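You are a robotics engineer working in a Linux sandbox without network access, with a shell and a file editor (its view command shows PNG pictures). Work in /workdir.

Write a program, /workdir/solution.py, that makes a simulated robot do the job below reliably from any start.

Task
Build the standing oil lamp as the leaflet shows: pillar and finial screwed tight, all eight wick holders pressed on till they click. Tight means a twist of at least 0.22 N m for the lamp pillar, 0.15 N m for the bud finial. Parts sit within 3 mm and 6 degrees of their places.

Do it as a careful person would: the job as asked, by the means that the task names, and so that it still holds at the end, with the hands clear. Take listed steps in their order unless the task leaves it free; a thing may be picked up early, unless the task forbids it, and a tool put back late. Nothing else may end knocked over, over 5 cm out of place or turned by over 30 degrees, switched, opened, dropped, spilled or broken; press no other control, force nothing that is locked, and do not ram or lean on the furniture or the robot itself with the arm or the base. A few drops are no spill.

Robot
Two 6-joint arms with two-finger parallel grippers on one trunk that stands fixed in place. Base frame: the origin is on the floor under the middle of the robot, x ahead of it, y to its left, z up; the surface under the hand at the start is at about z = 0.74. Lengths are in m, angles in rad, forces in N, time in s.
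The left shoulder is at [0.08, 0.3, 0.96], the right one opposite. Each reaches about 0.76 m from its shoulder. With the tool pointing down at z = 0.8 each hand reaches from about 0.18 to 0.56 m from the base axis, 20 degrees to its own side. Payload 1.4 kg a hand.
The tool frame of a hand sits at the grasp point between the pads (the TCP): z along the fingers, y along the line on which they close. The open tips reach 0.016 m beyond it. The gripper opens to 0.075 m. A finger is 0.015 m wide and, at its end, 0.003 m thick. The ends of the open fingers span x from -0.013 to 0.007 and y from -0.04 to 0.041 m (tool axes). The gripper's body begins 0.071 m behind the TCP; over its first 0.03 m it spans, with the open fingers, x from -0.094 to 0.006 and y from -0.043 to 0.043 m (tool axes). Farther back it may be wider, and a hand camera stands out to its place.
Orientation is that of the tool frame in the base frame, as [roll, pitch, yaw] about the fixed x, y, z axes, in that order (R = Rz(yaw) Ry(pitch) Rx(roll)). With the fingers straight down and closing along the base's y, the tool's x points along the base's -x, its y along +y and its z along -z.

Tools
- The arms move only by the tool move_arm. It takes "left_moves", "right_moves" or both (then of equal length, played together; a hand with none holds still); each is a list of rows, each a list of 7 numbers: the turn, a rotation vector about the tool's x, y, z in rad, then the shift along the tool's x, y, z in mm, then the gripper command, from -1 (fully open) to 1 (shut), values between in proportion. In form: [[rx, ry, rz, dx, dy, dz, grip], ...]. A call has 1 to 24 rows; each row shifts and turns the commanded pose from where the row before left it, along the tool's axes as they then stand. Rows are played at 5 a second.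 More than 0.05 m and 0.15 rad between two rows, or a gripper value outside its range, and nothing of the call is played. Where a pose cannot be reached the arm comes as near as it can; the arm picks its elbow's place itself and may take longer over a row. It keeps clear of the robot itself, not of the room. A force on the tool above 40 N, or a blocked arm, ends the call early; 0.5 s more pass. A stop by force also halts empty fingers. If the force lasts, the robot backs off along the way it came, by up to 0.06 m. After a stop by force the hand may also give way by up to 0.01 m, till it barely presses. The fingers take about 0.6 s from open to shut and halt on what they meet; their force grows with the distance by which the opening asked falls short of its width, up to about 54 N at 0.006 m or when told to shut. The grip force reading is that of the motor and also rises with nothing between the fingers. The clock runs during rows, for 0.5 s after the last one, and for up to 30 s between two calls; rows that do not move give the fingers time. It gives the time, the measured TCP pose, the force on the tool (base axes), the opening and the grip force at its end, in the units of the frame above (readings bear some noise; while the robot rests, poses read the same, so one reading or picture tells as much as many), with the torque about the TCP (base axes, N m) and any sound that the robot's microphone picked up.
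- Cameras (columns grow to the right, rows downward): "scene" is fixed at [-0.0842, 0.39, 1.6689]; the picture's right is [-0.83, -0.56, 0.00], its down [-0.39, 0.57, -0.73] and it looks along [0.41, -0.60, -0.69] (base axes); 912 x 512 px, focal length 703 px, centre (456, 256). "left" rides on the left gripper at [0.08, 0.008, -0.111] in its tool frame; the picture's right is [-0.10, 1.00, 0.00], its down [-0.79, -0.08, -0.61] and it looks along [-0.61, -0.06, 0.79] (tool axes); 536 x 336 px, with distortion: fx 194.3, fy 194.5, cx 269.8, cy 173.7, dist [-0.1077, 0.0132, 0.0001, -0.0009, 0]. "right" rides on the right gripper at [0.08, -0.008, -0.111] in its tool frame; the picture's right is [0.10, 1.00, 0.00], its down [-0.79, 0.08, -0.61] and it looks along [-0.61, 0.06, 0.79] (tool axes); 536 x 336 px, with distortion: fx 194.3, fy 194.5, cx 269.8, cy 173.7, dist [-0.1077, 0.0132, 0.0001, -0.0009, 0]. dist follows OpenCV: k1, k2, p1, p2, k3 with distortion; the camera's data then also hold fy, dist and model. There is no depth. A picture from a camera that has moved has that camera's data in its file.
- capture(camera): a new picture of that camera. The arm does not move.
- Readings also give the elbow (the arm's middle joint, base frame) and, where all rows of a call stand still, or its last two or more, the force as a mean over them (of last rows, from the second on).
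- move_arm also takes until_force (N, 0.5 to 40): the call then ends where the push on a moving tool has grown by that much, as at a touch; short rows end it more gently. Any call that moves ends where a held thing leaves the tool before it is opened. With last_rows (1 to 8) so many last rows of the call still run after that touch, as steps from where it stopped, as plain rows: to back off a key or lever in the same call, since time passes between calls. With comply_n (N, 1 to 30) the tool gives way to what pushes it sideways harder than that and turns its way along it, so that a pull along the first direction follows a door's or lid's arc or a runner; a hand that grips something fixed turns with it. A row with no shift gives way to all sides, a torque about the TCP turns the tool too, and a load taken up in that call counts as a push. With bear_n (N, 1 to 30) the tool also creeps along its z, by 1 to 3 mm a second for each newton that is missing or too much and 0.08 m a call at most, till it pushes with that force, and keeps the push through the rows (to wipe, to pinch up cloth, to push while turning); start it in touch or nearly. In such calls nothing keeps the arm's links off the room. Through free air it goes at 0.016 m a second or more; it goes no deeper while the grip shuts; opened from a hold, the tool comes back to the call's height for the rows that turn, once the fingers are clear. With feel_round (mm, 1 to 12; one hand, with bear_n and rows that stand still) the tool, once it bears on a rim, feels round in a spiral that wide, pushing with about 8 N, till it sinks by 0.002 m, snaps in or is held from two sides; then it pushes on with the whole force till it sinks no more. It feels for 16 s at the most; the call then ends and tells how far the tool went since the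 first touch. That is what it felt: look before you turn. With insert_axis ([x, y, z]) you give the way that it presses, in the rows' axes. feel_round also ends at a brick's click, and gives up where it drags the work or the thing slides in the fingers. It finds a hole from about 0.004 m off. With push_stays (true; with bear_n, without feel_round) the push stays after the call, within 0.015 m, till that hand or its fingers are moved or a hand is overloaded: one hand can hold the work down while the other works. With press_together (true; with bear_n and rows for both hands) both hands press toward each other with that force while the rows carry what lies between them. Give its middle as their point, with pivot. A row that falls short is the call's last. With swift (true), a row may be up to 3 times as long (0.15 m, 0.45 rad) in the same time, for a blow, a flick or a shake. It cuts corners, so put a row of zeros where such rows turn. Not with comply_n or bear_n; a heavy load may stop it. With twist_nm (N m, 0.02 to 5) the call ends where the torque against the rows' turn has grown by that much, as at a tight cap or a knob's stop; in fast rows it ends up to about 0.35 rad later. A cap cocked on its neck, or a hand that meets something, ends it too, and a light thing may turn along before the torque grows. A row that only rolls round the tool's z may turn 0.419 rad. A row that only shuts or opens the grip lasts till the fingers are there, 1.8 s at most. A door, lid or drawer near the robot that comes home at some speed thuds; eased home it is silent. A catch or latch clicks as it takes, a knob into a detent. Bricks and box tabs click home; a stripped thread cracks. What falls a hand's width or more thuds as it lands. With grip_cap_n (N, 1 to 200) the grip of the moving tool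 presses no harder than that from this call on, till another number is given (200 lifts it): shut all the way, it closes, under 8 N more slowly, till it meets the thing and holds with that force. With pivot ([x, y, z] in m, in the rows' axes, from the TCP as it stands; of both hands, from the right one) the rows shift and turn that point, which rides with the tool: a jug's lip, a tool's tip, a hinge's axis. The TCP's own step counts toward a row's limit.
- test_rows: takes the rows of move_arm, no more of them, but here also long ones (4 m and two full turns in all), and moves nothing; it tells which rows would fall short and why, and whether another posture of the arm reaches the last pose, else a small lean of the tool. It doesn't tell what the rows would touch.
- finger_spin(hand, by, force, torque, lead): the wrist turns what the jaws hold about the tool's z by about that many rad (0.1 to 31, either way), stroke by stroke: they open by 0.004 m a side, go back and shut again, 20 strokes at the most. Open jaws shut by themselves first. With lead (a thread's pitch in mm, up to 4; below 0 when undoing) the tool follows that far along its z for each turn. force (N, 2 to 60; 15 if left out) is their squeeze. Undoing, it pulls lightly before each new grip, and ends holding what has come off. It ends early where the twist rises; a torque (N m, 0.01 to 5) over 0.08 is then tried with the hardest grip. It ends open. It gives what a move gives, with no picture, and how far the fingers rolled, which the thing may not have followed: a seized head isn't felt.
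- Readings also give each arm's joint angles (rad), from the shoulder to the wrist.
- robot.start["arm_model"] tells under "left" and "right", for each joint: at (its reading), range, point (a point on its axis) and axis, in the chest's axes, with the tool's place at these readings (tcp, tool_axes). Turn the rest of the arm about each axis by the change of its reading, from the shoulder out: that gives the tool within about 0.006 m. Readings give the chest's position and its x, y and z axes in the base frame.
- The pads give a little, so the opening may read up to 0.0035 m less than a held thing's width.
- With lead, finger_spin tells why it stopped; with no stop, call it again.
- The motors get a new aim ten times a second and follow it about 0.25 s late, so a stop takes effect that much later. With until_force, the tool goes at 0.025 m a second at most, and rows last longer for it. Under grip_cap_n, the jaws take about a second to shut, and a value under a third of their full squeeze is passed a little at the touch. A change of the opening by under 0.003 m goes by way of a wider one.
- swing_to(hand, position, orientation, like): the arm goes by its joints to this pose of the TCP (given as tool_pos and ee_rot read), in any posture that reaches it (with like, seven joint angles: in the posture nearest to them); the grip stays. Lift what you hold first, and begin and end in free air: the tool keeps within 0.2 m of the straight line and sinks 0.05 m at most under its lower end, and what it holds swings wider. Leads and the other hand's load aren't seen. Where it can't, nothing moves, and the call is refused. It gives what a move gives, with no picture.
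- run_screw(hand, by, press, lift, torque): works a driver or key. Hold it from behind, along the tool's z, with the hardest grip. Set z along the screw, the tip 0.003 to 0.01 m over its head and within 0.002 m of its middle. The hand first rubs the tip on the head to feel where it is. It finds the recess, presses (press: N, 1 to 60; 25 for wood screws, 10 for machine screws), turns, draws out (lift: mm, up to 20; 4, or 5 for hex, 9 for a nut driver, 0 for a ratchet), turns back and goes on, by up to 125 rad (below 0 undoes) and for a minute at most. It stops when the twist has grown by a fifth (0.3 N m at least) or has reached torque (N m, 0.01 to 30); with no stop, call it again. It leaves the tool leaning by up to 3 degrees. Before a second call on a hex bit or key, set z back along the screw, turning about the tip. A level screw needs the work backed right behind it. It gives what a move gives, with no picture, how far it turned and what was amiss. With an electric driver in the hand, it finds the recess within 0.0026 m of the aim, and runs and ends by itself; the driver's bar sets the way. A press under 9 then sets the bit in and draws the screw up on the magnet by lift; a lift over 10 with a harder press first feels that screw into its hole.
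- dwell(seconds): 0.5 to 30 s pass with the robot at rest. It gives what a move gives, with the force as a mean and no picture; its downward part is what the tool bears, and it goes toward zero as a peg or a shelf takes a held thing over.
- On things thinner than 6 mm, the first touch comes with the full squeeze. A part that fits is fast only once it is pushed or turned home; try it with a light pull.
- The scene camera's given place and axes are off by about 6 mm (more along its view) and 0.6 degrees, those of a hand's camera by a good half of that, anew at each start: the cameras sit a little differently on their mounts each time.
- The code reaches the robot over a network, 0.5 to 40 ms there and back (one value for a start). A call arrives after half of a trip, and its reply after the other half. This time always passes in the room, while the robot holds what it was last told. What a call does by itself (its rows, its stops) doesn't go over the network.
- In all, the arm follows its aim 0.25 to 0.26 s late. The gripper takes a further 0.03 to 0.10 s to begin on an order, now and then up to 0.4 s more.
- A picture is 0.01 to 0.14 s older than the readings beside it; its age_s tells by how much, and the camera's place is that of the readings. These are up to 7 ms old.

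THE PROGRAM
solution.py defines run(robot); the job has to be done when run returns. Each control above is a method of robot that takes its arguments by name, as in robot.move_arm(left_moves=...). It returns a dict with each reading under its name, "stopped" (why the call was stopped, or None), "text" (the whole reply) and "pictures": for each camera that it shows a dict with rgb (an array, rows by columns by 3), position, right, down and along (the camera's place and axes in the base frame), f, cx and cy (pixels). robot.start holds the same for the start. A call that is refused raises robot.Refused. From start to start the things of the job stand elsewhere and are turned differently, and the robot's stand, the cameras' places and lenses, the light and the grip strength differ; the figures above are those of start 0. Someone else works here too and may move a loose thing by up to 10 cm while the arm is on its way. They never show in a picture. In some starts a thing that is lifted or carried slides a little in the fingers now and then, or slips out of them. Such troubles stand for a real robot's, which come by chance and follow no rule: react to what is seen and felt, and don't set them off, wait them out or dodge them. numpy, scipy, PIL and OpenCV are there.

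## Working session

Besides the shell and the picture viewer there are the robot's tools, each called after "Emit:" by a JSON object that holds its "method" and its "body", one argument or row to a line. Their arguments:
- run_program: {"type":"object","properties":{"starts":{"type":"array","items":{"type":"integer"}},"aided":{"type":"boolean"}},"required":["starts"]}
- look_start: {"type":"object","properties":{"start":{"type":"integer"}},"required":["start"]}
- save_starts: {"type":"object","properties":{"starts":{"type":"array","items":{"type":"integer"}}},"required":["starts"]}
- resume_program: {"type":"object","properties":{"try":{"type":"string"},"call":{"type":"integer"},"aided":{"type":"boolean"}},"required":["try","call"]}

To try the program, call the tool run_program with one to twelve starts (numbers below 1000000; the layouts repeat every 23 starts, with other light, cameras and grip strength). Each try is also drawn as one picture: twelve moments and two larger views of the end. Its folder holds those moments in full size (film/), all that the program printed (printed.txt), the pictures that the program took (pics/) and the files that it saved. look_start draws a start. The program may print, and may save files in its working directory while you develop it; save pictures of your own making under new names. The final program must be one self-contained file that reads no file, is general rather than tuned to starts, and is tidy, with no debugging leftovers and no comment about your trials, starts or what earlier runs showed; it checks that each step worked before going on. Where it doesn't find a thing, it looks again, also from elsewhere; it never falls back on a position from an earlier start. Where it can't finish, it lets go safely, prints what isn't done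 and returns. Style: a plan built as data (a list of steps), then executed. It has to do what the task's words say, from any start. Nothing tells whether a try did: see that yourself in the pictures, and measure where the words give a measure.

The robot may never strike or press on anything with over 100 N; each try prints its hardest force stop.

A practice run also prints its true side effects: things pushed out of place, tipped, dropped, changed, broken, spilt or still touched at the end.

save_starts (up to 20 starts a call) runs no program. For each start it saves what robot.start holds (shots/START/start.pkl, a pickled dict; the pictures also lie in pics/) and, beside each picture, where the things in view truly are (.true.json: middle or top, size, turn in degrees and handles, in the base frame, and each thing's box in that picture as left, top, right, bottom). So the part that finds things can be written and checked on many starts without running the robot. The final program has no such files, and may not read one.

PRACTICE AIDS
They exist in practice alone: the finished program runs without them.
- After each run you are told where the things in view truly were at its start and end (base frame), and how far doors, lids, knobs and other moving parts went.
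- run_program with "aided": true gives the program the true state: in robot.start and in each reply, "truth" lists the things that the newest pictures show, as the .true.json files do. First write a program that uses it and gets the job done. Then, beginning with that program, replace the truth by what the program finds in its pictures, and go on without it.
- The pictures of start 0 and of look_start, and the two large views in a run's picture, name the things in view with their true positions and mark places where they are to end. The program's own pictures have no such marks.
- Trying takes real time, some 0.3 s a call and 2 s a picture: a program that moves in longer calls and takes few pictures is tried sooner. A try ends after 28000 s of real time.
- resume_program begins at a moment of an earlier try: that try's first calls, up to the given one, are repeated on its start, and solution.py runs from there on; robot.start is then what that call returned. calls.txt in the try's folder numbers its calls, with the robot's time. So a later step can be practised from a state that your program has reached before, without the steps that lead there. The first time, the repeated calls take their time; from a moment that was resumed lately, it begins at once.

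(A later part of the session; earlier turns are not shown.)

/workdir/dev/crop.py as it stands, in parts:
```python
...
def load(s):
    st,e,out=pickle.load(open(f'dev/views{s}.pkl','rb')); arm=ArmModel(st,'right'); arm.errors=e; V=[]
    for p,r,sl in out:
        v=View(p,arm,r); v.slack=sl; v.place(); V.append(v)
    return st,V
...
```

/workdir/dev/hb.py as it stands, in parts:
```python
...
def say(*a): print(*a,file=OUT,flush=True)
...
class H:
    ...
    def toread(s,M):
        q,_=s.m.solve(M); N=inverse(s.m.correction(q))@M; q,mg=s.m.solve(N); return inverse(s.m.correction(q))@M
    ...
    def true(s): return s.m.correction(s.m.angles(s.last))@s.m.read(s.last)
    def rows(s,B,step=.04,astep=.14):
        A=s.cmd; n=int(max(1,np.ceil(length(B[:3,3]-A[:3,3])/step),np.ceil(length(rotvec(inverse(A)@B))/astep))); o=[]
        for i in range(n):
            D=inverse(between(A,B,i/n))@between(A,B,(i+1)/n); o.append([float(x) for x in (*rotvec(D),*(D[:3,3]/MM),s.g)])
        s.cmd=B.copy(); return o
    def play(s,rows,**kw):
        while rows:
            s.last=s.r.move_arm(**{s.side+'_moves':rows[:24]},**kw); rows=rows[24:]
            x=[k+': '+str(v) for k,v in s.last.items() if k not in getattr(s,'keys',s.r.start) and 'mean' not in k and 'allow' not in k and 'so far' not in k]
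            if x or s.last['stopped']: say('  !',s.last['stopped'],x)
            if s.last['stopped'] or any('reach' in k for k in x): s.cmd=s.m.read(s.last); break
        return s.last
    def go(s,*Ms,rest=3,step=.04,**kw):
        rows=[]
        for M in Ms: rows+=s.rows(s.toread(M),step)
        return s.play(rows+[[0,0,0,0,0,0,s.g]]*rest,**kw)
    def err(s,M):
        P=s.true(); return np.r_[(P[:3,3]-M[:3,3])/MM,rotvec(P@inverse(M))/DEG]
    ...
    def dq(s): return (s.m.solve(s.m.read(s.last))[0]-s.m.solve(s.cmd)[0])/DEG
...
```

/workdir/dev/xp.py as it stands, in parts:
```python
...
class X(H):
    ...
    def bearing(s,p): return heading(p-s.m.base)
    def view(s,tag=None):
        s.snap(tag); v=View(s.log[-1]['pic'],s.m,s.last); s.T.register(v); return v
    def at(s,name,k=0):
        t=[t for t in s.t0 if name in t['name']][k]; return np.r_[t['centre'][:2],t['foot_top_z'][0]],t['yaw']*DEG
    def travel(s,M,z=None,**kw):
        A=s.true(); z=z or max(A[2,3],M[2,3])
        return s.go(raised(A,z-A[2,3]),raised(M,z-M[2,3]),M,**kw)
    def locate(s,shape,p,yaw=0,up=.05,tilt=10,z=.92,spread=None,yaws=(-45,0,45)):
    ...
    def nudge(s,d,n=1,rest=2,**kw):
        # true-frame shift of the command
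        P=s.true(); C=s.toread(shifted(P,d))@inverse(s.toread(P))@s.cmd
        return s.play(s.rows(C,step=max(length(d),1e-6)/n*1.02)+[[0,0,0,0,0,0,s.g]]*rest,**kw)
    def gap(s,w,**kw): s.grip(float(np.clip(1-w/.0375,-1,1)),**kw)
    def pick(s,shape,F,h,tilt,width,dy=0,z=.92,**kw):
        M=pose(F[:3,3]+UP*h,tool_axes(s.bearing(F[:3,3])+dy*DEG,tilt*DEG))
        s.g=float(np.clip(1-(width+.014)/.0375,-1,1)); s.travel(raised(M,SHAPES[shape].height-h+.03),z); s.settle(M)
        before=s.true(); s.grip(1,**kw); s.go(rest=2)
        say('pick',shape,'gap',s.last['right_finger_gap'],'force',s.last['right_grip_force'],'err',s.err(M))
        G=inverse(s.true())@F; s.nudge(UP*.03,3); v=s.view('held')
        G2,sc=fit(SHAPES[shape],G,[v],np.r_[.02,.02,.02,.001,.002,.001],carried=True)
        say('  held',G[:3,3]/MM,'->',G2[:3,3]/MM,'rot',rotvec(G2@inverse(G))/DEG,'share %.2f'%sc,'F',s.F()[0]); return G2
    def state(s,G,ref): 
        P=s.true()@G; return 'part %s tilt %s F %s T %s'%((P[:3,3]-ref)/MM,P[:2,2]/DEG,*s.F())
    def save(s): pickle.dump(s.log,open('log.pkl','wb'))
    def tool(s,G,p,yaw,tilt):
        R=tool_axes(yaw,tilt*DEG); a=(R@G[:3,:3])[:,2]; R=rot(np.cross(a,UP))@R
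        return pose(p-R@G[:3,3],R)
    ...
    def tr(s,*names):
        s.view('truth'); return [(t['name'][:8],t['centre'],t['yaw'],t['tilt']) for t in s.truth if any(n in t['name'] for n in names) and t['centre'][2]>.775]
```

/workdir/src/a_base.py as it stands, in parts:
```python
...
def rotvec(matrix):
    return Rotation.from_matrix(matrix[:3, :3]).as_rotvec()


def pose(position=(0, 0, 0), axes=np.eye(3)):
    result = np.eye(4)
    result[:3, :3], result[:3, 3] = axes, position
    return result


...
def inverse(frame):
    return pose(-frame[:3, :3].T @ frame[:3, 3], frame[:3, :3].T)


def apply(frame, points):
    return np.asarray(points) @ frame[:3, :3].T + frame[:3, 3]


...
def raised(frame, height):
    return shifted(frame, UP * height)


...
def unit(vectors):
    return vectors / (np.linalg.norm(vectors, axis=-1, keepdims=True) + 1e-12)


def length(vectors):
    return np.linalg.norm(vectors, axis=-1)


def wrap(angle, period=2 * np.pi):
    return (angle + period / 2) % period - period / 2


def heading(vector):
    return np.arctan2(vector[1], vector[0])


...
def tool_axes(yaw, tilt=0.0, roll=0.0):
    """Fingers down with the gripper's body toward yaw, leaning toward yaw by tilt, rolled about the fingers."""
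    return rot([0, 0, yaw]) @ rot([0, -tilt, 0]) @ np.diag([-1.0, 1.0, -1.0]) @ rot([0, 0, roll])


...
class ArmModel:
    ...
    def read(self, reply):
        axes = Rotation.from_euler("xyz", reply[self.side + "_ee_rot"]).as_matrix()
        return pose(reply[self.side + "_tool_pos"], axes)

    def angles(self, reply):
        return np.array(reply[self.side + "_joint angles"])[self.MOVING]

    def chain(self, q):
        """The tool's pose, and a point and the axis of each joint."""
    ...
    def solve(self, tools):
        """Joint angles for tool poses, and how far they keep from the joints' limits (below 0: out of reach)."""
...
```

View /workdir/view/a.png

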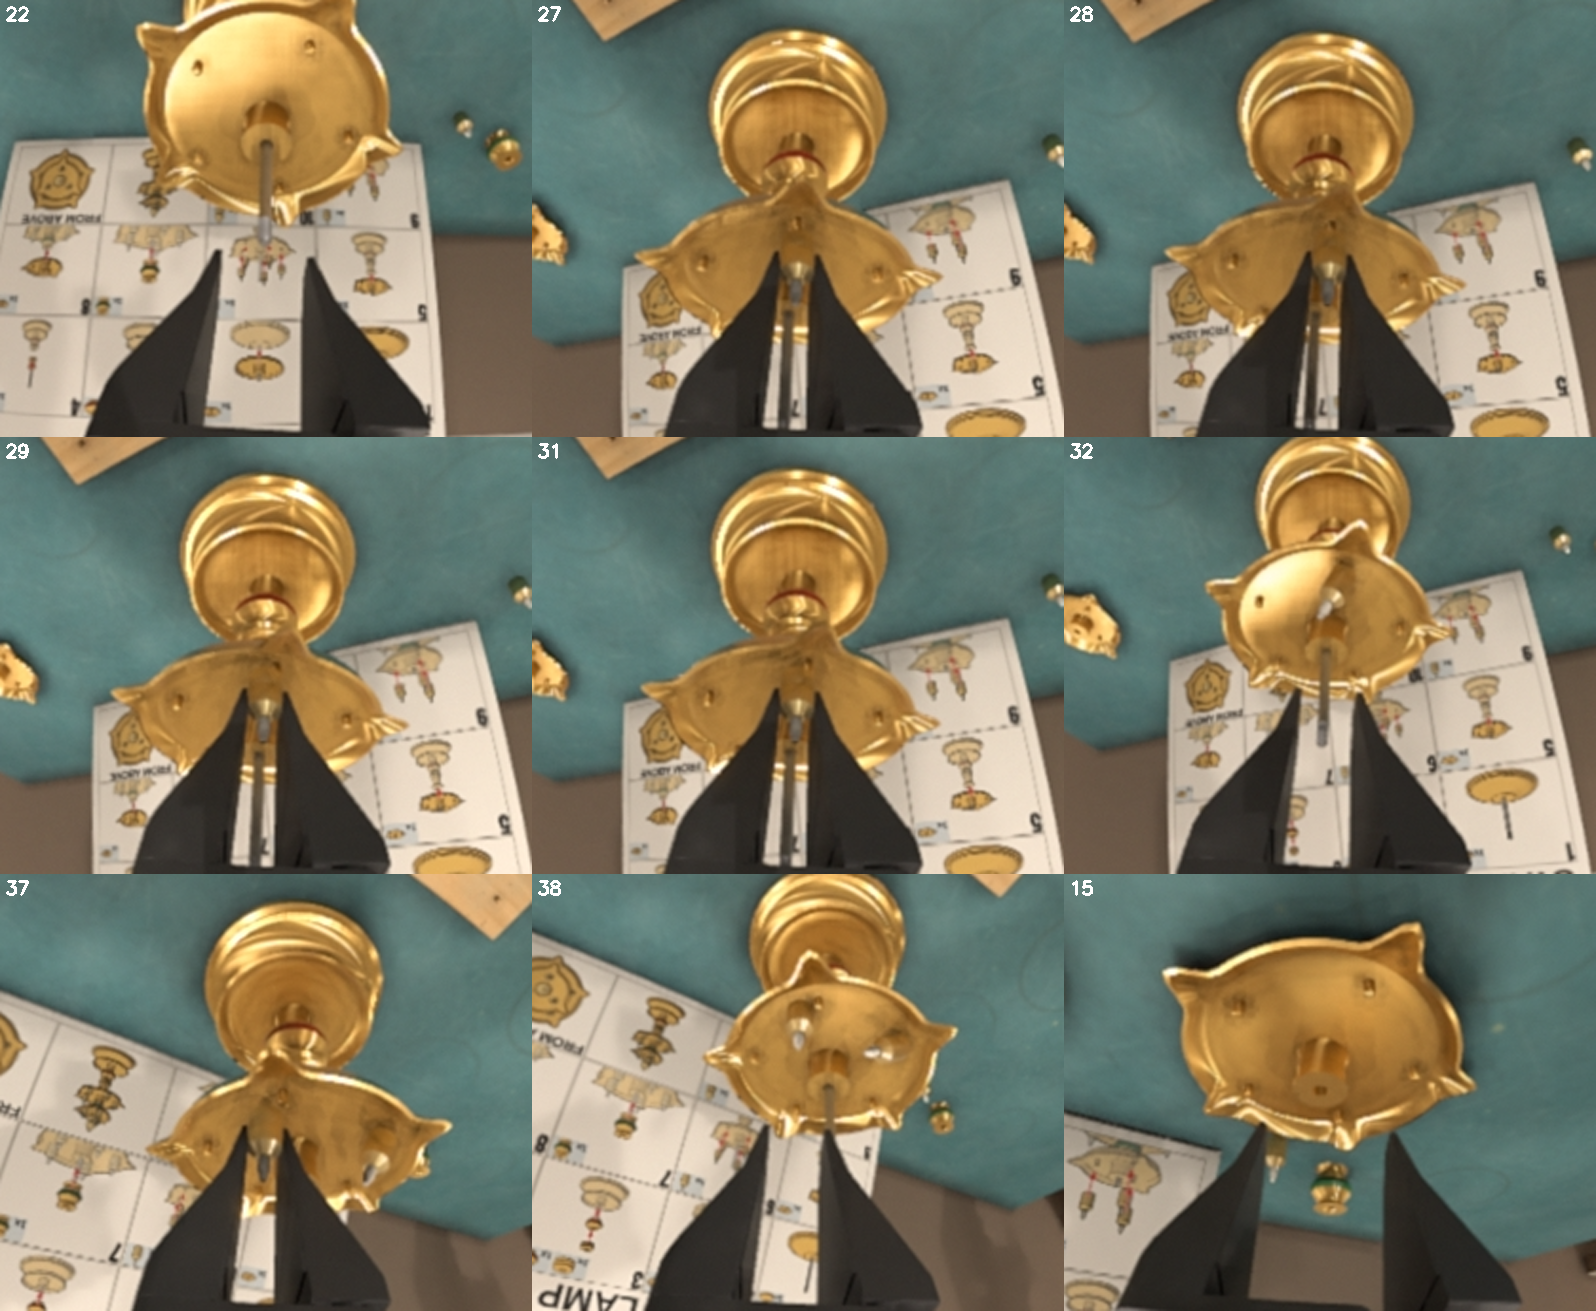

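```bash
cd /workdir; cat >> dev/xp.py <<'EOF'
    bias=np.zeros(6); drag=np.array([.15,.4,.4,.5,.2,.6])*DEG*.8
    def q(s,M): return s.m.solve(M)[0]
    def aim(s,M,learn=True,rest=2,eps=.04*DEG,**kw):
        N=s.toread(M); goal=s.q(N); now=s.q(s.m.read(s.last)); way=np.sign(goal-now)*(abs(goal-now)>eps)
        C=s.m.chain(goal+s.bias+s.drag*way)[0]@inverse(s.m.chain(goal)[0])@N
        s.play(s.rows(C)+[[0,0,0,0,0,0,s.g]]*rest,**kw)
        miss=goal-s.q(s.m.read(s.last))
        if learn: s.bias=s.bias+miss*abs(way)
        return miss/DEG
    def hyst(s):
        q=s.q(s.cmd); C=s.cmd.copy(); F0=s.m.chain(q)[0]; L=[]
        for a in (1,-1,1,-1):
            s.play(s.rows(s.m.chain(q+a*1.5*DEG)[0]@inverse(F0)@C)+[[0,0,0,0,0,0,s.g]]*2); L.append(-s.dq())
        s.play(s.rows(C)); L=np.array(L); say('hyst drag',(L[2]-L[3])/2,(L[2]-L[1])/2,'bias',(L[2]+L[3])/2)
        s.drag=.85*(L[2]-L[3])/2*DEG; s.bias=(L[2]+L[3])/2*DEG
    def settle2(s,M,n=5,tol=.3):
        E=[]
        for i in range(n):
            s.aim(M); e=s.err(M); E.append(round(float(length(e[:3])),2))
            if length(e[:3])<tol: break
        say('  settle2',E,e)
EOF
grep -c capture runs/010_start0/calls.txt; grep capture runs/010_start0/calls.txt | tail -18 | head -3
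cat > solution.py <<'EOF'
import sys; sys.path.insert(0,'/workdir/dev')
from xp import *
def run(robot):
    h=X(robot)
    try:
        f=np.array([.4418,-.3515,.7405]); b=h.bearing(f); h.g=0
        sh=SHAPES['five-beaked dish']; D=pose(f+UP*.144,rot([0,0,9*DEG])); h.go(raised(h.true(),.003)); h.hyst()
        pins=sorted(sh.pins,key=lambda p:apply(D,p)[0])
        for k,pin,o in zip((3,6,5,2,4),pins,[(0,0),(1.2,0),(0,1.2),(-2,0),(0,-2)]):
            F=h.locate('wick holder',h.at('wick holder',k)[0],z=.995,tilt=22,up=.04,yaws=(-35,35)); h.hyst(); G=h.pick('wick holder',F,.020,22,.014,z=.86)
            to=wrap(heading(-D[:3,:3]@pin)-b); yaw=b+(to if abs(to)<40*DEG else -np.sign(to)*25*DEG if abs(to)<100*DEG else 0)
            h.travel(h.tool(G,apply(D,pin)+UP*.02,yaw,22),.999); h.hyst()
            for z in (15,10):
                h.settle2(h.tool(G,apply(D,pin)+UP*z*MM,yaw,22)); v=h.view('hover')
                D2,sc=fit(sh,D,[v],np.r_[.005,.005,.1,.001,.001,.0005]); say('dish',(D2[:3,3]-f)/MM,rotvec(D2)/DEG,'%.2f'%sc); D=D2
            p=apply(D,pin); r=unit((p-D[:3,3])*(1,1,0)); off=(o[0]*r+o[1]*np.cross(UP,r))*MM
            h.settle2(h.tool(G,p+off+UP*9*MM,yaw,22)); say(o,'before',h.state(G,p))
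            for z in np.arange(7.5,-14,-1.5):
                h.aim(h.tool(G,p+off+UP*z*MM,yaw,22),learn=False); say('press',z,h.state(G,p))
                if 'click' in h.last['text'] or 'sound' in h.last['text']: say(h.last['text'][-300:],list(h.last)[-5:]); break
                if h.F()[0][2]>23: break
            h.aim(h.true(),learn=False); h.gap(.02); h.nudge(UP*.09,4); say(h.tr('five','wick'))
    finally: h.save()
EOF
```

```text
90
680 1132.0 s capture
682 1134.4 s capture
684 1139.8 s capture
```

Emit:
{"method": "resume_program", "body": {
  "try": "010_start0",
  "call": 681,
  "aided": true
}}

```text
start 0: the program ran to its end; ended at 1537 s after 313 calls; force stops 0; side effects: none; picture: runs/011_start0/film.png
truly, at the start (base frame, m): oil lamp foot middle [0.44, -0.35, 0.797], turned -81.0 degrees; drip plate middle [0.45, -0.505, 0.752], turned -90.0 degrees; pot-shaped knop middle [0.313, -0.215, 0.755], turned 178.0 degrees; ribbed ring middle [0.422, -0.014, 0.749], turned -72.0 degrees; five-beaked oil dish middle [0.428, -0.17, 0.752], turned -90.0 degrees; lamp baluster middle [0.548, -0.113, 0.756], turned -40.0 degrees; three-beaked oil dish middle [0.45, -0.67, 0.751], turned 86.0 degrees; lamp pillar middle [0.331, -0.573, 0.804], turned -10.0 degrees; bud finial middle [0.31, -0.681, 0.764], turned 163.0 degrees; wick holder middle [0.219, -0.263, 0.755], turned -85.0 degrees; wick holder middle [0.218, -0.563, 0.755], turned 172.0 degrees; wick holder middle [0.228, -0.158, 0.755], turned 114.0 degrees; wick holder middle [0.278, -0.638, 0.755], turned 111.0 degrees; wick holder middle [0.523, -0.165, 0.755], turned -111.0 degrees; wick holder middle [0.264, -0.117, 0.755], turned -75.0 degrees; wick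 holder middle [0.311, -0.167, 0.755], turned -170.0 degrees
truly, at the end (base frame, m): oil lamp foot middle [0.44, -0.351, 0.797], turned -81.0 degrees; drip plate middle [0.441, -0.35, 0.784], turned -70.0 degrees; pot-shaped knop middle [0.44, -0.35, 0.811], turned 152.0 degrees; ribbed ring middle [0.44, -0.351, 0.835], turned -118.0 degrees; five-beaked oil dish middle [0.434, -0.349, 0.896], turned -103.0 degrees; lamp baluster middle [0.548, -0.113, 0.756], turned -40.0 degrees; three-beaked oil dish middle [0.45, -0.67, 0.751], turned 86.0 degrees; lamp pillar middle [0.44, -0.351, 0.908], turned 53.0 degrees; bud finial middle [0.31, -0.681, 0.764], turned 163.0 degrees; wick holder middle [0.219, -0.263, 0.755], turned -85.0 degrees; wick holder middle [0.228, -0.158, 0.755], turned 114.0 degrees; wick holder middle [0.397, -0.341, 0.904], turned 156.0 degrees; wick holder middle [0.488, -0.344, 0.903], turned -135.0 degrees; wick holder middle [0.264, -0.122, 0.755], turned -82.0 degrees; wick holder middle [0.417, -0.389, 0.904], turned 142.0 degrees; wick holder middle [0.285, -0.542, 0.755], turned -62.0 degrees
```

```bash
cd /workdir; grep -v "settle \|locate\|pick\|held" runs/011_start0/out.txt | cut -c1-250
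```

```text
hyst drag [-0.03  0.18  0.24  0.48  0.41  0.55] [0.02 0.2  0.23 0.42 0.46 0.54] bias [-0.04  0.21  0.    0.35 -0.61 -0.78]
hyst drag [-0.02 -0.01  0.41  0.42  0.37  0.53] [-0.12  0.09  0.41  0.42  0.31  0.42] bias [ 0.29  0.85 -0.42  0.48  0.01 -0.68]
hyst drag [0.07 0.04 0.18 0.59 0.43 0.52] [ 0.14 -0.06  0.33  0.54  0.43  0.58] bias [-0.19  0.16 -0.15  0.36 -0.83 -0.76]
  settle2 [1.55, 0.95, 0.64, 0.49, 1.75] [ 0.51 -1.28 -1.08 -0.01  0.25 -0.26]
dish [ -0.04  -0.28 143.19] [ 0.21 -0.18  9.15] 0.76
  settle2 [0.89, 1.04, 1.33, 0.91, 1.95] [-1.88 -0.16 -0.48 -0.04 -0.01  0.  ]
dish [ -0.1   -0.29 142.9 ] [ 0.21 -0.3   9.34] 0.70
  settle2 [1.1, 0.34, 1.33, 0.41, 2.21] [-0.36  0.78  2.04 -0.05  0.2   0.14]
(0, 0) before part [-0.42  0.77 11.03] tilt [0.2  0.05] F [-1.6  0.3 -0.6] T [-0.01 -0.01  0.  ]
press 7.5 part [-0.21  0.02  6.22] tilt [-0.1 -0.1] F [ 2.6 -0.4  3.5] T [-0.01  0.03  0.  ]
press 6.0 part [-0.25  0.2   6.01] tilt [-0.01  0.04] F [-2.   0.7  1.5] T [ 0.   -0.03 -0.01]
press 4.5 part [-0.11 -0.08  5.  ] tilt [ 0.01 -0.16] F [-0.9 -0.3  5.2] T [-0.03  0.06  0.  ]
press 3.0 part [-0.03  0.3   3.53] tilt [-0.03 -0.  ] F [-0.6  0.4  5.6] T [ 0.02  0.05 -0.01]
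  ! None ['heard: snap']
press 1.5 part [ 0.16 -0.29  1.28] tilt [-0.29 -0.1 ] F [-0.3  0.4  6.4] T [ 0.    0.02 -0.01]
press 0.0 part [0.02 0.31 1.08] tilt [-0.23 -0.  ] F [0.5 0.8 6.7] T [ 0.04  0.01 -0.03]
press -1.5 part [ 0.54  0.99 -0.13] tilt [-0.16  0.01] F [-3.9  0.2 10. ] T [-0.04 -0.04 -0.01]
press -3.0 part [ 0.4   0.72 -0.34] tilt [-0.16  0.01] F [-1.6  0.3 10.1] T [-0.02 -0.03 -0.03]
press -4.5 part [ 0.6  -0.13 -1.15] tilt [-0.49  0.02] F [-2.2  0.7 15.3] T [-0.05 -0.07  0.03]
press -6.0 part [ 1.04 -0.32 -1.7 ] tilt [-0.24  0.  ] F [-5.8  0.9 16.8] T [-0.1  -0.15 -0.05]
press -7.5 part [ 0.86 -0.64 -2.08] tilt [-0.33  0.06] F [-6.2  1.4 21.1] T [-0.02 -0.09 -0.03]
press -9.0 part [ 1.09  0.87 -2.68] tilt [-0.31  0.1 ] F [-4.4  1.1 24. ] T [-0.01 -0.04 -0.01]
[('five-bea', [0.435, -0.348, 0.896], -117.0, 0), ('wick hol', [0.401, -0.33, 0.904], 142.0, 2)]
hyst drag [0.2  0.19 0.05 0.41 0.56 0.51] [ 0.01  0.21 -0.04  0.45  0.39  0.47] bias [ 0.12 -0.88  0.9   0.11 -0.95 -0.36]
hyst drag [ 0.02  0.28 -0.19  0.74  0.59  0.41] [-0.1   0.25 -0.14  0.8   0.4   0.44] bias [-0.32  0.74 -0.72  0.58 -0.8  -0.83]
  settle2 [4.23, 0.95, 1.76, 2.08, 1.17] [-0.54  0.74 -0.72  0.38  0.07  0.04]
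dish [  1.5    0.31 142.89] [ 0.23 -0.06  8.79] 0.82
  settle2 [1.29, 0.64, 1.71, 2.6, 2.01] [-1.46  0.4  -1.33  0.02  0.21 -0.12]
dish [  1.56   0.27 142.81] [ 0.3  -0.03  7.67] 0.76
  settle2 [3.57, 0.93, 0.64, 1.39, 1.64] [-1.04 -0.23 -1.25  0.3   0.13 -0.06]
(1.2, 0) before part [-1.95 -0.95  7.75] tilt [ 0.13 -0.3 ] F [ 1.1 -0.9  2. ] T [-0.03  0.03 -0.01]
press 7.5 part [-1.53 -1.47  6.82] tilt [ 0.34 -0.12] F [-4.7  2.1  2. ] T [ 0.05 -0.03  0.02]
press 6.0 part [-1.15 -0.88  7.07] tilt [ 0.14 -0.1 ] F [2.5 0.8 1.9] T [ 0.04  0.02 -0.06]
press 4.5 part [-1.57 -1.14  5.28] tilt [0.27 0.09] F [-3.1  0.5  4.3] T [0.08 0.04 0.01]
press 3.0 part [-1.24 -0.24  4.16] tilt [ 0.24 -0.16] F [-1.9 -0.5  4.6] T [0.02 0.04 0.  ]
press 1.5 part [-0.7  -0.58  2.72] tilt [0.02 0.12] F [0.8 0.9 7.1] T [0.05 0.07 0.04]
  ! None ['heard: snap']
press 0.0 part [-0.65 -0.35  0.95] tilt [-0.15 -0.02] F [-0.6 -0.8  6.1] T [0.05 0.06 0.04]
press -1.5 part [-0.75 -1.14  0.04] tilt [-0.03  0.16] F [-0.1 -0.1  6.8] T [0.05 0.01 0.05]
press -3.0 part [-0.39 -0.71 -0.43] tilt [-0.24  0.05] F [-0.6  0.  10.5] T [0.05 0.03 0.05]
press -4.5 part [-0.03 -0.95 -0.91] tilt [-0.21  0.18] F [-1.2  0.2 13.4] T [ 0.1  -0.03  0.04]
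press -6.0 part [ 0.33 -1.05 -1.3 ] tilt [-0.37  0.06] F [-2.4  0.9 11.7] T [0.1  0.02 0.03]
press -7.5 part [ 0.21 -1.64 -1.77] tilt [-0.43  0.46] F [-3.1  0.  18. ] T [0.13 0.01 0.05]
press -9.0 part [ 1.05 -1.13 -1.94] tilt [-0.44  0.47] F [-5.7  0.3 19.4] T [0.13 0.   0.06]
press -10.5 part [ 1.23 -1.75 -2.24] tilt [-0.52  0.53] F [-6.9  0.4 22.1] T [ 0.17 -0.08  0.04]
press -12.0 part [ 1.44 -1.78 -3.43] tilt [-0.53  0.52] F [-4.5  0.2 24.3] T [ 0.15 -0.06  0.  ]
[('five-bea', [0.434, -0.348, 0.896], -113.0, 0), ('wick hol', [0.399, -0.333, 0.904], 146.0, 2), ('wick hol', [0.411, -0.384, 0.904], 132.0, 3)]
hyst drag [0.08 0.09 0.28 0.2  0.42 0.41] [0.23 0.09 0.09 0.3  0.53 0.68] bias [ 0.29 -1.39  1.11  0.21 -0.95 -0.4 ]
  ! None ["right hand out of reach, approached as far as the arm can: row 2 (row 2: the arm would meet the robot's body; short by 0.015 m and 0.0 rad)"]
  ! None ["right hand out of reach, approached as far as the arm can: row 1 (row 1: the arm would meet the robot's body; short by 0.012 m and 0.052 rad)"]
  ! None ["right hand out of reach, approached as far as the arm can: row 1 (row 1: the arm would meet the robot's body; short by 0.013 m and 0.017 rad)"]
  ! None ["right hand out of reach, approached as far as the arm can: row 1 (row 1: the arm would meet the robot's body; short by 0.013 m and 0.017 rad)"]
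  ! None ["right hand out of reach, approached as far as the arm can: row 1 (row 1: the arm would meet the robot's body; short by 0.014 m and 0.017 rad)"]
  ! None ["right hand out of reach, approached as far as the arm can: row 1 (row 1: the arm would meet the robot's body; short by 0.014 m and 0.017 rad)"]
  ! None ["right hand out of reach, approached as far as the arm can: row 1 (row 1: the arm would meet the robot's body; short by 0.013 m and 0.017 rad)"]
hyst drag [0.14 0.13 0.26 0.36 0.66 0.67] [ 0.02 -0.08  0.48  0.27  0.39  0.65] bias [ 0.23  0.41 -0.66  0.24 -0.25 -0.1 ]
  settle2 [2.6, 2.1, 1.31, 0.83, 2.94] [ 2.05  0.15  2.09 -0.   -0.38 -0.34]
dish [  0.09   0.51 142.9 ] [0.16 0.06 7.95] 0.68
  settle2 [1.9, 0.93, 1.63, 5.66, 4.08] [-2.64  2.34 -2.06 -0.03  0.67 -0.16]
dish [ -0.04   0.58 143.19] [-0.03  0.2   8.62] 0.65
  settle2 [1.31, 1.69, 1.71, 3.26, 2.85] [ 1.98 -0.39  2.02 -0.31 -0.34  0.06]
(0, 1.2) before part [ 0.99 -0.38 10.98] tilt [-0.34  0.31] F [-2.  -0.4 -0.9] T [ 0.03  0.04 -0.01]
press 7.5 part [-2.93  0.06  6.03] tilt [ 0.33 -0.32] F [-1.7  0.7 -0.8] T [-0.03  0.    0.  ]
press 6.0 part [-2.03  0.71  5.31] tilt [0.24 0.06] F [-3.3  1.  -0.1] T [ 0.02  0.04 -0.01]
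press 4.5 part [-3.45  0.18  3.19] tilt [ 0.38 -0.25] F [ 0.9 -1.3  1.6] T [-0.03  0.02  0.  ]
press 3.0 part [-1.46  0.48  1.48] tilt [-0.03 -0.01] F [ 2.1 -0.4  1.1] T [0.07 0.01 0.03]
press 1.5 part [-2.88 -0.16  0.25] tilt [ 0.19 -0.17] F [ 0.6 -0.1  0.6] T [ 0.01  0.03 -0.06]
press 0.0 part [-2.35  0.41 -0.57] tilt [0.3  0.07] F [-3.2 -0.3  0.1] T [0.02 0.04 0.  ]
press -1.5 part [-4.28 -0.06 -3.69] tilt [ 0.5  -0.26] F [1.8 0.7 0.1] T [ 0.01 -0.01 -0.09]
press -3.0 part [-1.27  1.01 -3.22] tilt [-0.06 -0.12] F [-1.3 -0.5  0.6] T [0.04 0.04 0.03]
press -4.5 part [-2.9  -0.68 -7.95] tilt [ 0.46 -0.12] F [-2.7  0.6 -0.3] T [0.04 0.03 0.04]
press -6.0 part [-0.58  0.57 -5.84] tilt [ 0.05 -0.1 ] F [-2.3 -0.3 -1.6] T [0.02 0.   0.05]
press -7.5 part [-3.6  -0.76 -9.85] tilt [ 0.43 -0.  ] F [ 2.4 -0.1  0.6] T [ 0.    0.04 -0.04]
press -9.0 part [-2.23  0.47 -9.93] tilt [ 0.16 -0.07] F [-1.7  0.4 -0.7] T [0.03 0.03 0.03]
press -10.5 part [ -3.11  -0.23 -12.82] tilt [ 0.16 -0.07] F [ 1.5 -0.4  0.8] T [0.01 0.04 0.01]
press -12.0 part [ -3.12   0.07 -12.83] tilt [ 0.16 -0.07] F [ 1.  -0.5  0.6] T [ 0.   -0.01  0.04]
press -13.5 part [ -2.23   0.15 -13.99] tilt [ 0.04 -0.04] F [ 1.  -0.6  1.4] T [-0.04  0.01  0.01]
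[('five-bea', [0.434, -0.348, 0.896], -109.0, 0), ('wick hol', [0.398, -0.335, 0.904], 150.0, 2), ('wick hol', [0.413, -0.385, 0.904], 135.0, 3)]
hyst drag [0.11 0.25 0.11 0.29 0.55 0.55] [0.13 0.14 0.27 0.16 0.62 0.69] bias [-0.09  0.15 -0.04  0.   -0.39 -0.46]
  ! None ["right hand out of reach, approached as far as the arm can: row 1 (row 1: the arm would meet the robot's body; short by 0.012 m and 0.0 rad)"]
  ! None ["right hand out of reach, approached as far as the arm can: row 1 (row 1: the arm would meet the robot's body; short by 0.032 m and 0.017 rad)"]
  ! None ["right hand out of reach, approached as far as the arm can: row 1 (row 1: the arm would meet the robot's body; short by 0.034 m and 0.017 rad)"]
  ! None ["right hand out of reach, approached as far as the arm can: row 1 (row 1: the arm would meet the robot's body; short by 0.031 m and 0.017 rad)"]
  ! None ["right hand out of reach, approached as far as the arm can: row 1 (row 1: the arm would meet the robot's body; short by 0.032 m and 0.017 rad)"]
  ! None ["right hand out of reach, approached as far as the arm can: row 1 (row 1: the arm would meet the robot's body; short by 0.032 m and 0.017 rad)"]
hyst drag [ 0.04  0.22 -0.08  0.55  0.44  0.52] [ 0.11  0.37 -0.18  0.61  0.56  0.53] bias [ 0.03  0.38 -0.25  0.12  0.18 -0.16]
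  settle2 [1.89, 1.97, 0.89, 2.67, 0.79] [ 0.55  0.01  0.57 -0.06 -0.13  0.16]
dish [  0.3    1.04 143.18] [-0.16  0.32  8.2 ] 0.60
  settle2 [0.79, 0.72, 0.94, 0.79, 1.2] [ 0.21 -0.84  0.82  0.04 -0.16 -0.03]
dish [  0.47   1.11 143.08] [-0.25  0.58  8.31] 0.60
  settle2 [1.56, 2.14, 1.5, 3.62, 1.4] [ 1.12  0.42  0.72 -0.05 -0.13  0.1 ]
(-2, 0) before part [0.36 2.17 9.72] tilt [-0.13  0.05] F [-0.1  0.   1.1] T [-0.03 -0.06  0.03]
press 7.5 part [-1.06  2.44  8.19] tilt [ 0.14 -0.01] F [-2.1  0.2 -0.7] T [0.03 0.03 0.05]
press 6.0 part [-2.39  2.57  5.26] tilt [ 0.34 -0.16] F [ 1.8 -0.3  1.9] T [-0.01  0.02  0.03]
press 4.5 part [-2.25  2.24  4.95] tilt [ 0.37 -0.07] F [-1.7  0.6  0. ] T [0.05 0.03 0.02]
press 3.0 part [-1.42  2.45  4.1 ] tilt [ 0.09 -0.  ] F [ 1.5 -0.6  0.8] T [-0.04  0.   -0.02]
press 1.5 part [-1.95  2.21  0.49] tilt [ 0.12 -0.11] F [ 2.1 -0.2  0.6] T [-0.01  0.06 -0.01]
press 0.0 part [-2.36  1.9  -0.03] tilt [ 0.24 -0.15] F [ 1.1  0.7 -0.1] T [0.02 0.04 0.02]
press -1.5 part [-2.58  2.54 -1.83] tilt [0.39 0.05] F [-1.8  0.3  0.7] T [-0.01  0.03  0.02]
press -3.0 part [-2.34  3.01 -2.35] tilt [ 0.47 -0.18] F [-3.1 -0.3 -0.6] T [0.   0.06 0.01]
press -4.5 part [-1.19  1.79 -1.88] tilt [0.16 0.36] F [ 1.5 -0.5  1.8] T [0.03 0.03 0.04]
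press -6.0 part [-2.28  1.93 -5.44] tilt [0.39 0.04] F [0.8 0.3 1.5] T [-0.02  0.02  0.02]
press -7.5 part [-2.18  1.93 -5.53] tilt [0.39 0.04] F [ 0.3 -0.3  0.4] T [-0.03  0.05 -0.04]
press -9.0 part [-2.18  1.58 -7.53] tilt [0.39 0.05] F [ 0.8 -0.1  1.5] T [-0.04  0.07 -0.02]
press -10.5 part [-2.26  2.46 -9.74] tilt [ 0.37 -0.06] F [-2.5  0.2 -0.4] T [-0.02  0.02 -0.04]
press -12.0 part [ -1.78   1.18 -10.33] tilt [ 0.26 -0.04] F [-0.6  0.5  0.8] T [-0.03  0.01  0.01]
press -13.5 part [ -2.29   2.85 -13.41] tilt [ 0.37 -0.06] F [-1.1 -0.2 -1.1] T [-0.03  0.05 -0.04]
[('five-bea', [0.434, -0.348, 0.896], -109.0, 0), ('wick hol', [0.398, -0.335, 0.904], 150.0, 2), ('wick hol', [0.413, -0.385, 0.904], 135.0, 3)]
hyst drag [-0.11  0.51 -0.44  0.64  0.49  0.39] [-0.09  0.42 -0.12  0.57  0.4   0.32] bias [ 0.01  0.36 -0.25  0.05  0.   -0.13]
hyst drag [0.07 0.29 0.19 0.96 0.42 0.59] [-0.    0.42  0.23  0.9   0.37  0.5 ] bias [ 0.01  0.45  0.02  0.07  0.07 -0.12]
  settle2 [2.58, 1.86, 1.74, 2.53, 0.23] [ 0.06 -0.09  0.21  0.03  0.06  0.02]
dish [  0.66  -0.05 142.99] [-0.21  0.62 10.03] 0.55
  settle2 [2.83, 1.55, 1.99, 2.53, 2.55] [ 2.34  0.96 -0.27 -0.03 -0.45  0.16]
dish [  0.49   0.24 143.13] [-0.21  0.57 10.51] 0.50
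  settle2 [1.72, 3.53, 3.66, 3.52, 3.37] [-3.35  0.25 -0.29  0.19  0.83 -0.09]
(0, -2) before part [-3.27 -1.65  8.71] tilt [ 0.83 -0.19] F [-0.1  0.6 -2.5] T [ 0.   -0.05 -0.01]
press 7.5 part [ 2.69 -1.83  8.19] tilt [-0.56  0.05] F [ 0.9 -0.1  0.9] T [ 0.04  0.05 -0.05]
press 6.0 part [-1.29 -2.83  4.33] tilt [0.12 0.01] F [-1.7  0.7 -1.2] T [-0.01 -0.05  0.03]
press 4.5 part [ 0.27 -2.26  3.47] tilt [ 0.06 -0.01] F [-3.3  0.  -0.9] T [-0.07  0.02 -0.05]
press 3.0 part [ 2.99 -2.05  3.21] tilt [-0.63  0.02] F [1.3 0.1 0.9] T [0.02 0.04 0.02]
press 1.5 part [ 1.96 -1.27  1.59] tilt [-0.57  0.04] F [3.4 0.1 5.2] T [0.04 0.02 0.  ]
press 0.0 part [ 1.84 -2.67  1.39] tilt [-0.56  0.11] F [ 2.9 -0.2  6.1] T [ 0.02  0.02 -0.01]
press -1.5 part [ 2.01 -2.23  0.77] tilt [-0.46 -0.02] F [-3.   0.2  4.7] T [ 0.    0.02 -0.04]
press -3.0 part [ 2.12 -2.08  0.39] tilt [-0.54  0.16] F [-1.2  0.7  9.7] T [0.04 0.09 0.01]
press -4.5 part [ 2.36 -1.83  0.12] tilt [-0.67  0.07] F [-1.2 -0.3 10.6] T [0.02 0.13 0.03]
press -6.0 part [ 2.33 -3.57 -0.48] tilt [-0.67  0.13] F [-2.1  0.6 15. ] T [-0.05  0.14 -0.01]
press -7.5 part [ 2.74 -1.55 -0.84] tilt [-0.84  0.16] F [-1.3 -0.7 16.4] T [-0.02  0.18 -0.01]
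press -9.0 part [ 2.72 -2.36 -1.24] tilt [-0.83  0.17] F [-5.  -0.3 16.3] T [-0.03  0.15 -0.05]
press -10.5 part [ 2.84 -2.   -1.82] tilt [-1.05  0.26] F [-4.  -0.5 20.2] T [ 0.01  0.21 -0.01]
press -12.0 part [ 3.   -2.39 -2.  ] tilt [-1.06  0.21] F [-4.  -0.9 20.8] T [-0.01  0.18 -0.02]
press -13.5 part [ 3.3  -2.37 -2.57] tilt [-1.12  0.22] F [-4.5  0.5 24.2] T [0.01 0.22 0.02]
[('five-bea', [0.434, -0.349, 0.896], -103.0, 0), ('wick hol', [0.397, -0.341, 0.904], 156.0, 2), ('wick hol', [0.488, -0.344, 0.903], -135.0, 0), ('wick hol', [0.417, -0.389, 0.904], 142.0, 3)]
```

```bash
cd /workdir; cat > solution.py <<'EOF'
import sys; sys.path.insert(0,'/workdir/dev')
from hb import *
def run(robot):
    h=H(robot,'right'); rng=np.random.default_rng(1); L=[]
    for P in (pose([.36,-.33,1.0],tool_axes(0,25*DEG)),):
        h.go(P); q=h.m.solve(h.cmd)[0]; C=h.cmd.copy(); F0=h.m.chain(q)[0]; d=np.zeros(6); v=np.ones(6)
        for i in range(150):
            v=np.where(rng.random(6)<.3,-v,v); v=np.where(abs(d)>2.5,-np.sign(d),v)
            if i%5!=4: d=d+v*rng.choice([0.05,.1,.2,.3,.5],6)*np.array([.6,1,1,1.5,1.5,1.5])
            h.play(h.rows(h.m.chain(q+d*DEG)[0]@inverse(F0)@C)+[[0,0,0,0,0,0,-1]]*(0 if i<75 else 2))
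            L.append((d.copy(),(h.m.solve(h.m.read(h.last))[0]-q)/DEG,(h.m.angles(h.last)-q)/DEG,h.F()[0]))
    pickle.dump(L,open('id.pkl','wb'))
EOF
```

```text
(no output)
```

Emit:
{"method": "run_program", "body": {
  "starts": [0,5]
}}

```text
start 0: the program ran to its end; ended at 145 s after 151 calls; force stops 0; side effects: none; picture: runs/012_start0/film.png
truly, at the start (base frame, m): oil lamp foot middle [0.44, -0.35, 0.797], turned -81.0 degrees; drip plate middle [0.45, -0.505, 0.752], turned -90.0 degrees; pot-shaped knop middle [0.313, -0.215, 0.755], turned 178.0 degrees; ribbed ring middle [0.422, -0.014, 0.749], turned -72.0 degrees; five-beaked oil dish middle [0.428, -0.17, 0.752], turned -90.0 degrees; lamp baluster middle [0.548, -0.113, 0.756], turned -40.0 degrees; three-beaked oil dish middle [0.45, -0.67, 0.751], turned 86.0 degrees; lamp pillar middle [0.331, -0.573, 0.804], turned -10.0 degrees; bud finial middle [0.31, -0.681, 0.764], turned 163.0 degrees; wick holder middle [0.219, -0.263, 0.755], turned -85.0 degrees; wick holder middle [0.218, -0.563, 0.755], turned 172.0 degrees; wick holder middle [0.228, -0.158, 0.755], turned 114.0 degrees; wick holder middle [0.278, -0.638, 0.755], turned 111.0 degrees; wick holder middle [0.523, -0.165, 0.755], turned -111.0 degrees; wick holder middle [0.264, -0.117, 0.755], turned -75.0 degrees; wick holder middle [0.311, -0.167, 0.755], turned -170.0 degrees
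truly, at the end (base frame, m): oil lamp foot middle [0.44, -0.35, 0.797], turned -81.0 degrees; drip plate middle [0.45, -0.505, 0.752], turned -90.0 degrees; pot-shaped knop middle [0.313, -0.215, 0.755], turned 178.0 degrees; ribbed ring middle [0.422, -0.014, 0.749], turned -72.0 degrees; five-beaked oil dish middle [0.428, -0.17, 0.752], turned -90.0 degrees; lamp baluster middle [0.548, -0.113, 0.756], turned -40.0 degrees; three-beaked oil dish middle [0.45, -0.67, 0.751], turned 86.0 degrees; lamp pillar middle [0.331, -0.573, 0.804], turned -10.0 degrees; bud finial middle [0.31, -0.681, 0.764], turned 163.0 degrees; wick holder middle [0.219, -0.263, 0.755], turned -85.0 degrees; wick holder middle [0.218, -0.563, 0.755], turned 172.0 degrees; wick holder middle [0.228, -0.158, 0.755], turned 114.0 degrees; wick holder middle [0.278, -0.638, 0.755], turned 111.0 degrees; wick holder middle [0.523, -0.165, 0.755], turned -111.0 degrees; wick holder middle [0.264, -0.117, 0.755], turned -75.0 degrees; wick holder middle [0.311, -0.167, 0.755], turned -170.0 degrees

start 5: the program ran to its end; ended at 141 s after 151 calls; force stops 0; side effects: none; picture: runs/012_start5/film.png
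truly, at the start (base frame, m): oil lamp foot middle [0.56, -0.289, 0.797], turned -95.0 degrees; drip plate middle [0.57, -0.473, 0.752], turned -85.0 degrees; pot-shaped knop middle [0.347, -0.122, 0.755], turned -31.0 degrees; ribbed ring middle [0.402, -0.009, 0.749], turned -84.0 degrees; five-beaked oil dish middle [0.557, -0.118, 0.752], turned -90.0 degrees; lamp baluster middle [0.518, 0.04, 0.756], turned 25.0 degrees; three-beaked oil dish middle [0.496, -0.678, 0.751], turned 116.0 degrees; lamp pillar middle [0.424, -0.514, 0.804], turned -11.0 degrees; bud finial middle [0.312, -0.225, 0.764], turned -141.0 degrees; wick holder middle [0.334, -0.516, 0.755], turned 146.0 degrees; wick holder middle [0.418, -0.149, 0.755], turned 90.0 degrees; wick holder middle [0.368, -0.392, 0.767], turned 16.0 degrees; wick holder middle [0.429, -0.094, 0.755], turned -43.0 degrees; wick holder middle [0.472, -0.392, 0.755], turned -146.0 degrees; wick holder middle [0.446, 0.039, 0.755], turned 167.0 degrees; wick holder middle [0.43, -0.229, 0.767], turned 45.0 degrees
truly, at the end (base frame, m): oil lamp foot middle [0.56, -0.289, 0.797], turned -95.0 degrees; drip plate middle [0.57, -0.473, 0.752], turned -85.0 degrees; pot-shaped knop middle [0.347, -0.122, 0.755], turned -31.0 degrees; ribbed ring middle [0.402, -0.009, 0.749], turned -84.0 degrees; five-beaked oil dish middle [0.557, -0.118, 0.752], turned -90.0 degrees; lamp baluster middle [0.518, 0.04, 0.756], turned 25.0 degrees; three-beaked oil dish middle [0.496, -0.678, 0.751], turned 116.0 degrees; lamp pillar middle [0.424, -0.514, 0.804], turned -11.0 degrees; bud finial middle [0.312, -0.225, 0.764], turned -141.0 degrees; wick holder middle [0.334, -0.516, 0.755], turned 146.0 degrees; wick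 holder middle [0.418, -0.149, 0.755], turned 90.0 degrees; wick holder middle [0.368, -0.392, 0.767], turned 16.0 degrees; wick holder middle [0.429, -0.094, 0.755], turned -43.0 degrees; wick holder middle [0.472, -0.392, 0.755], turned -146.0 degrees; wick holder middle [0.446, 0.039, 0.755], turned 167.0 degrees; wick holder middle [0.43, -0.229, 0.767], turned 45.0 degrees
```

```bash
cd /workdir; python -c "import matplotlib; print(matplotlib.__version__)"; cat > dev/plot.py <<'EOF'
import numpy as np,cv2
def plot(series,w=780,h=200,title=''):
    im=np.full((h,w,3),255,np.uint8); lo=min(np.min(s) for s in series); hi=max(np.max(s) for s in series)+1e-9
    for s,c in zip(series,[(0,0,0),(0,0,255),(255,0,0),(0,160,0),(200,0,200)]):
        p=np.c_[np.linspace(5,w-5,len(s)),h-5-(np.array(s)-lo)/(hi-lo)*(h-10)]
        cv2.polylines(im,[np.int32(p*16)],False,c,1,cv2.LINE_AA,4)
    cv2.putText(im,'%s %.2f..%.2f'%(title,lo,hi),(5,14),0,.45,(0,0,0),1); return im
EOF
python - <<'EOF'
import sys,pickle,glob; sys.path.insert(0,'dev')
from plot import *
cols=[]
for r in sorted(glob.glob('runs/*/id.pkl'))[-2:]:
    L=pickle.load(open(r,'rb')); d=np.array([l[0] for l in L]); m=np.array([l[1] for l in L])
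    cols.append(np.vstack([plot([d[:,j],m[:,j],d[:,j]-m[:,j]],title=r[5:16]+' J%d'%(j+1)) for j in range(6)]))
cv2.imwrite('view/a.png',np.hstack(cols))
EOF
```

```text
Traceback (most recent call last):
  File "<string>", line 1, in <module>
    import matplotlib; print(matplotlib.__version__)
    ^^^^^^^^^^^^^^^^^
ModuleNotFoundError: No module named 'matplotlib'
```

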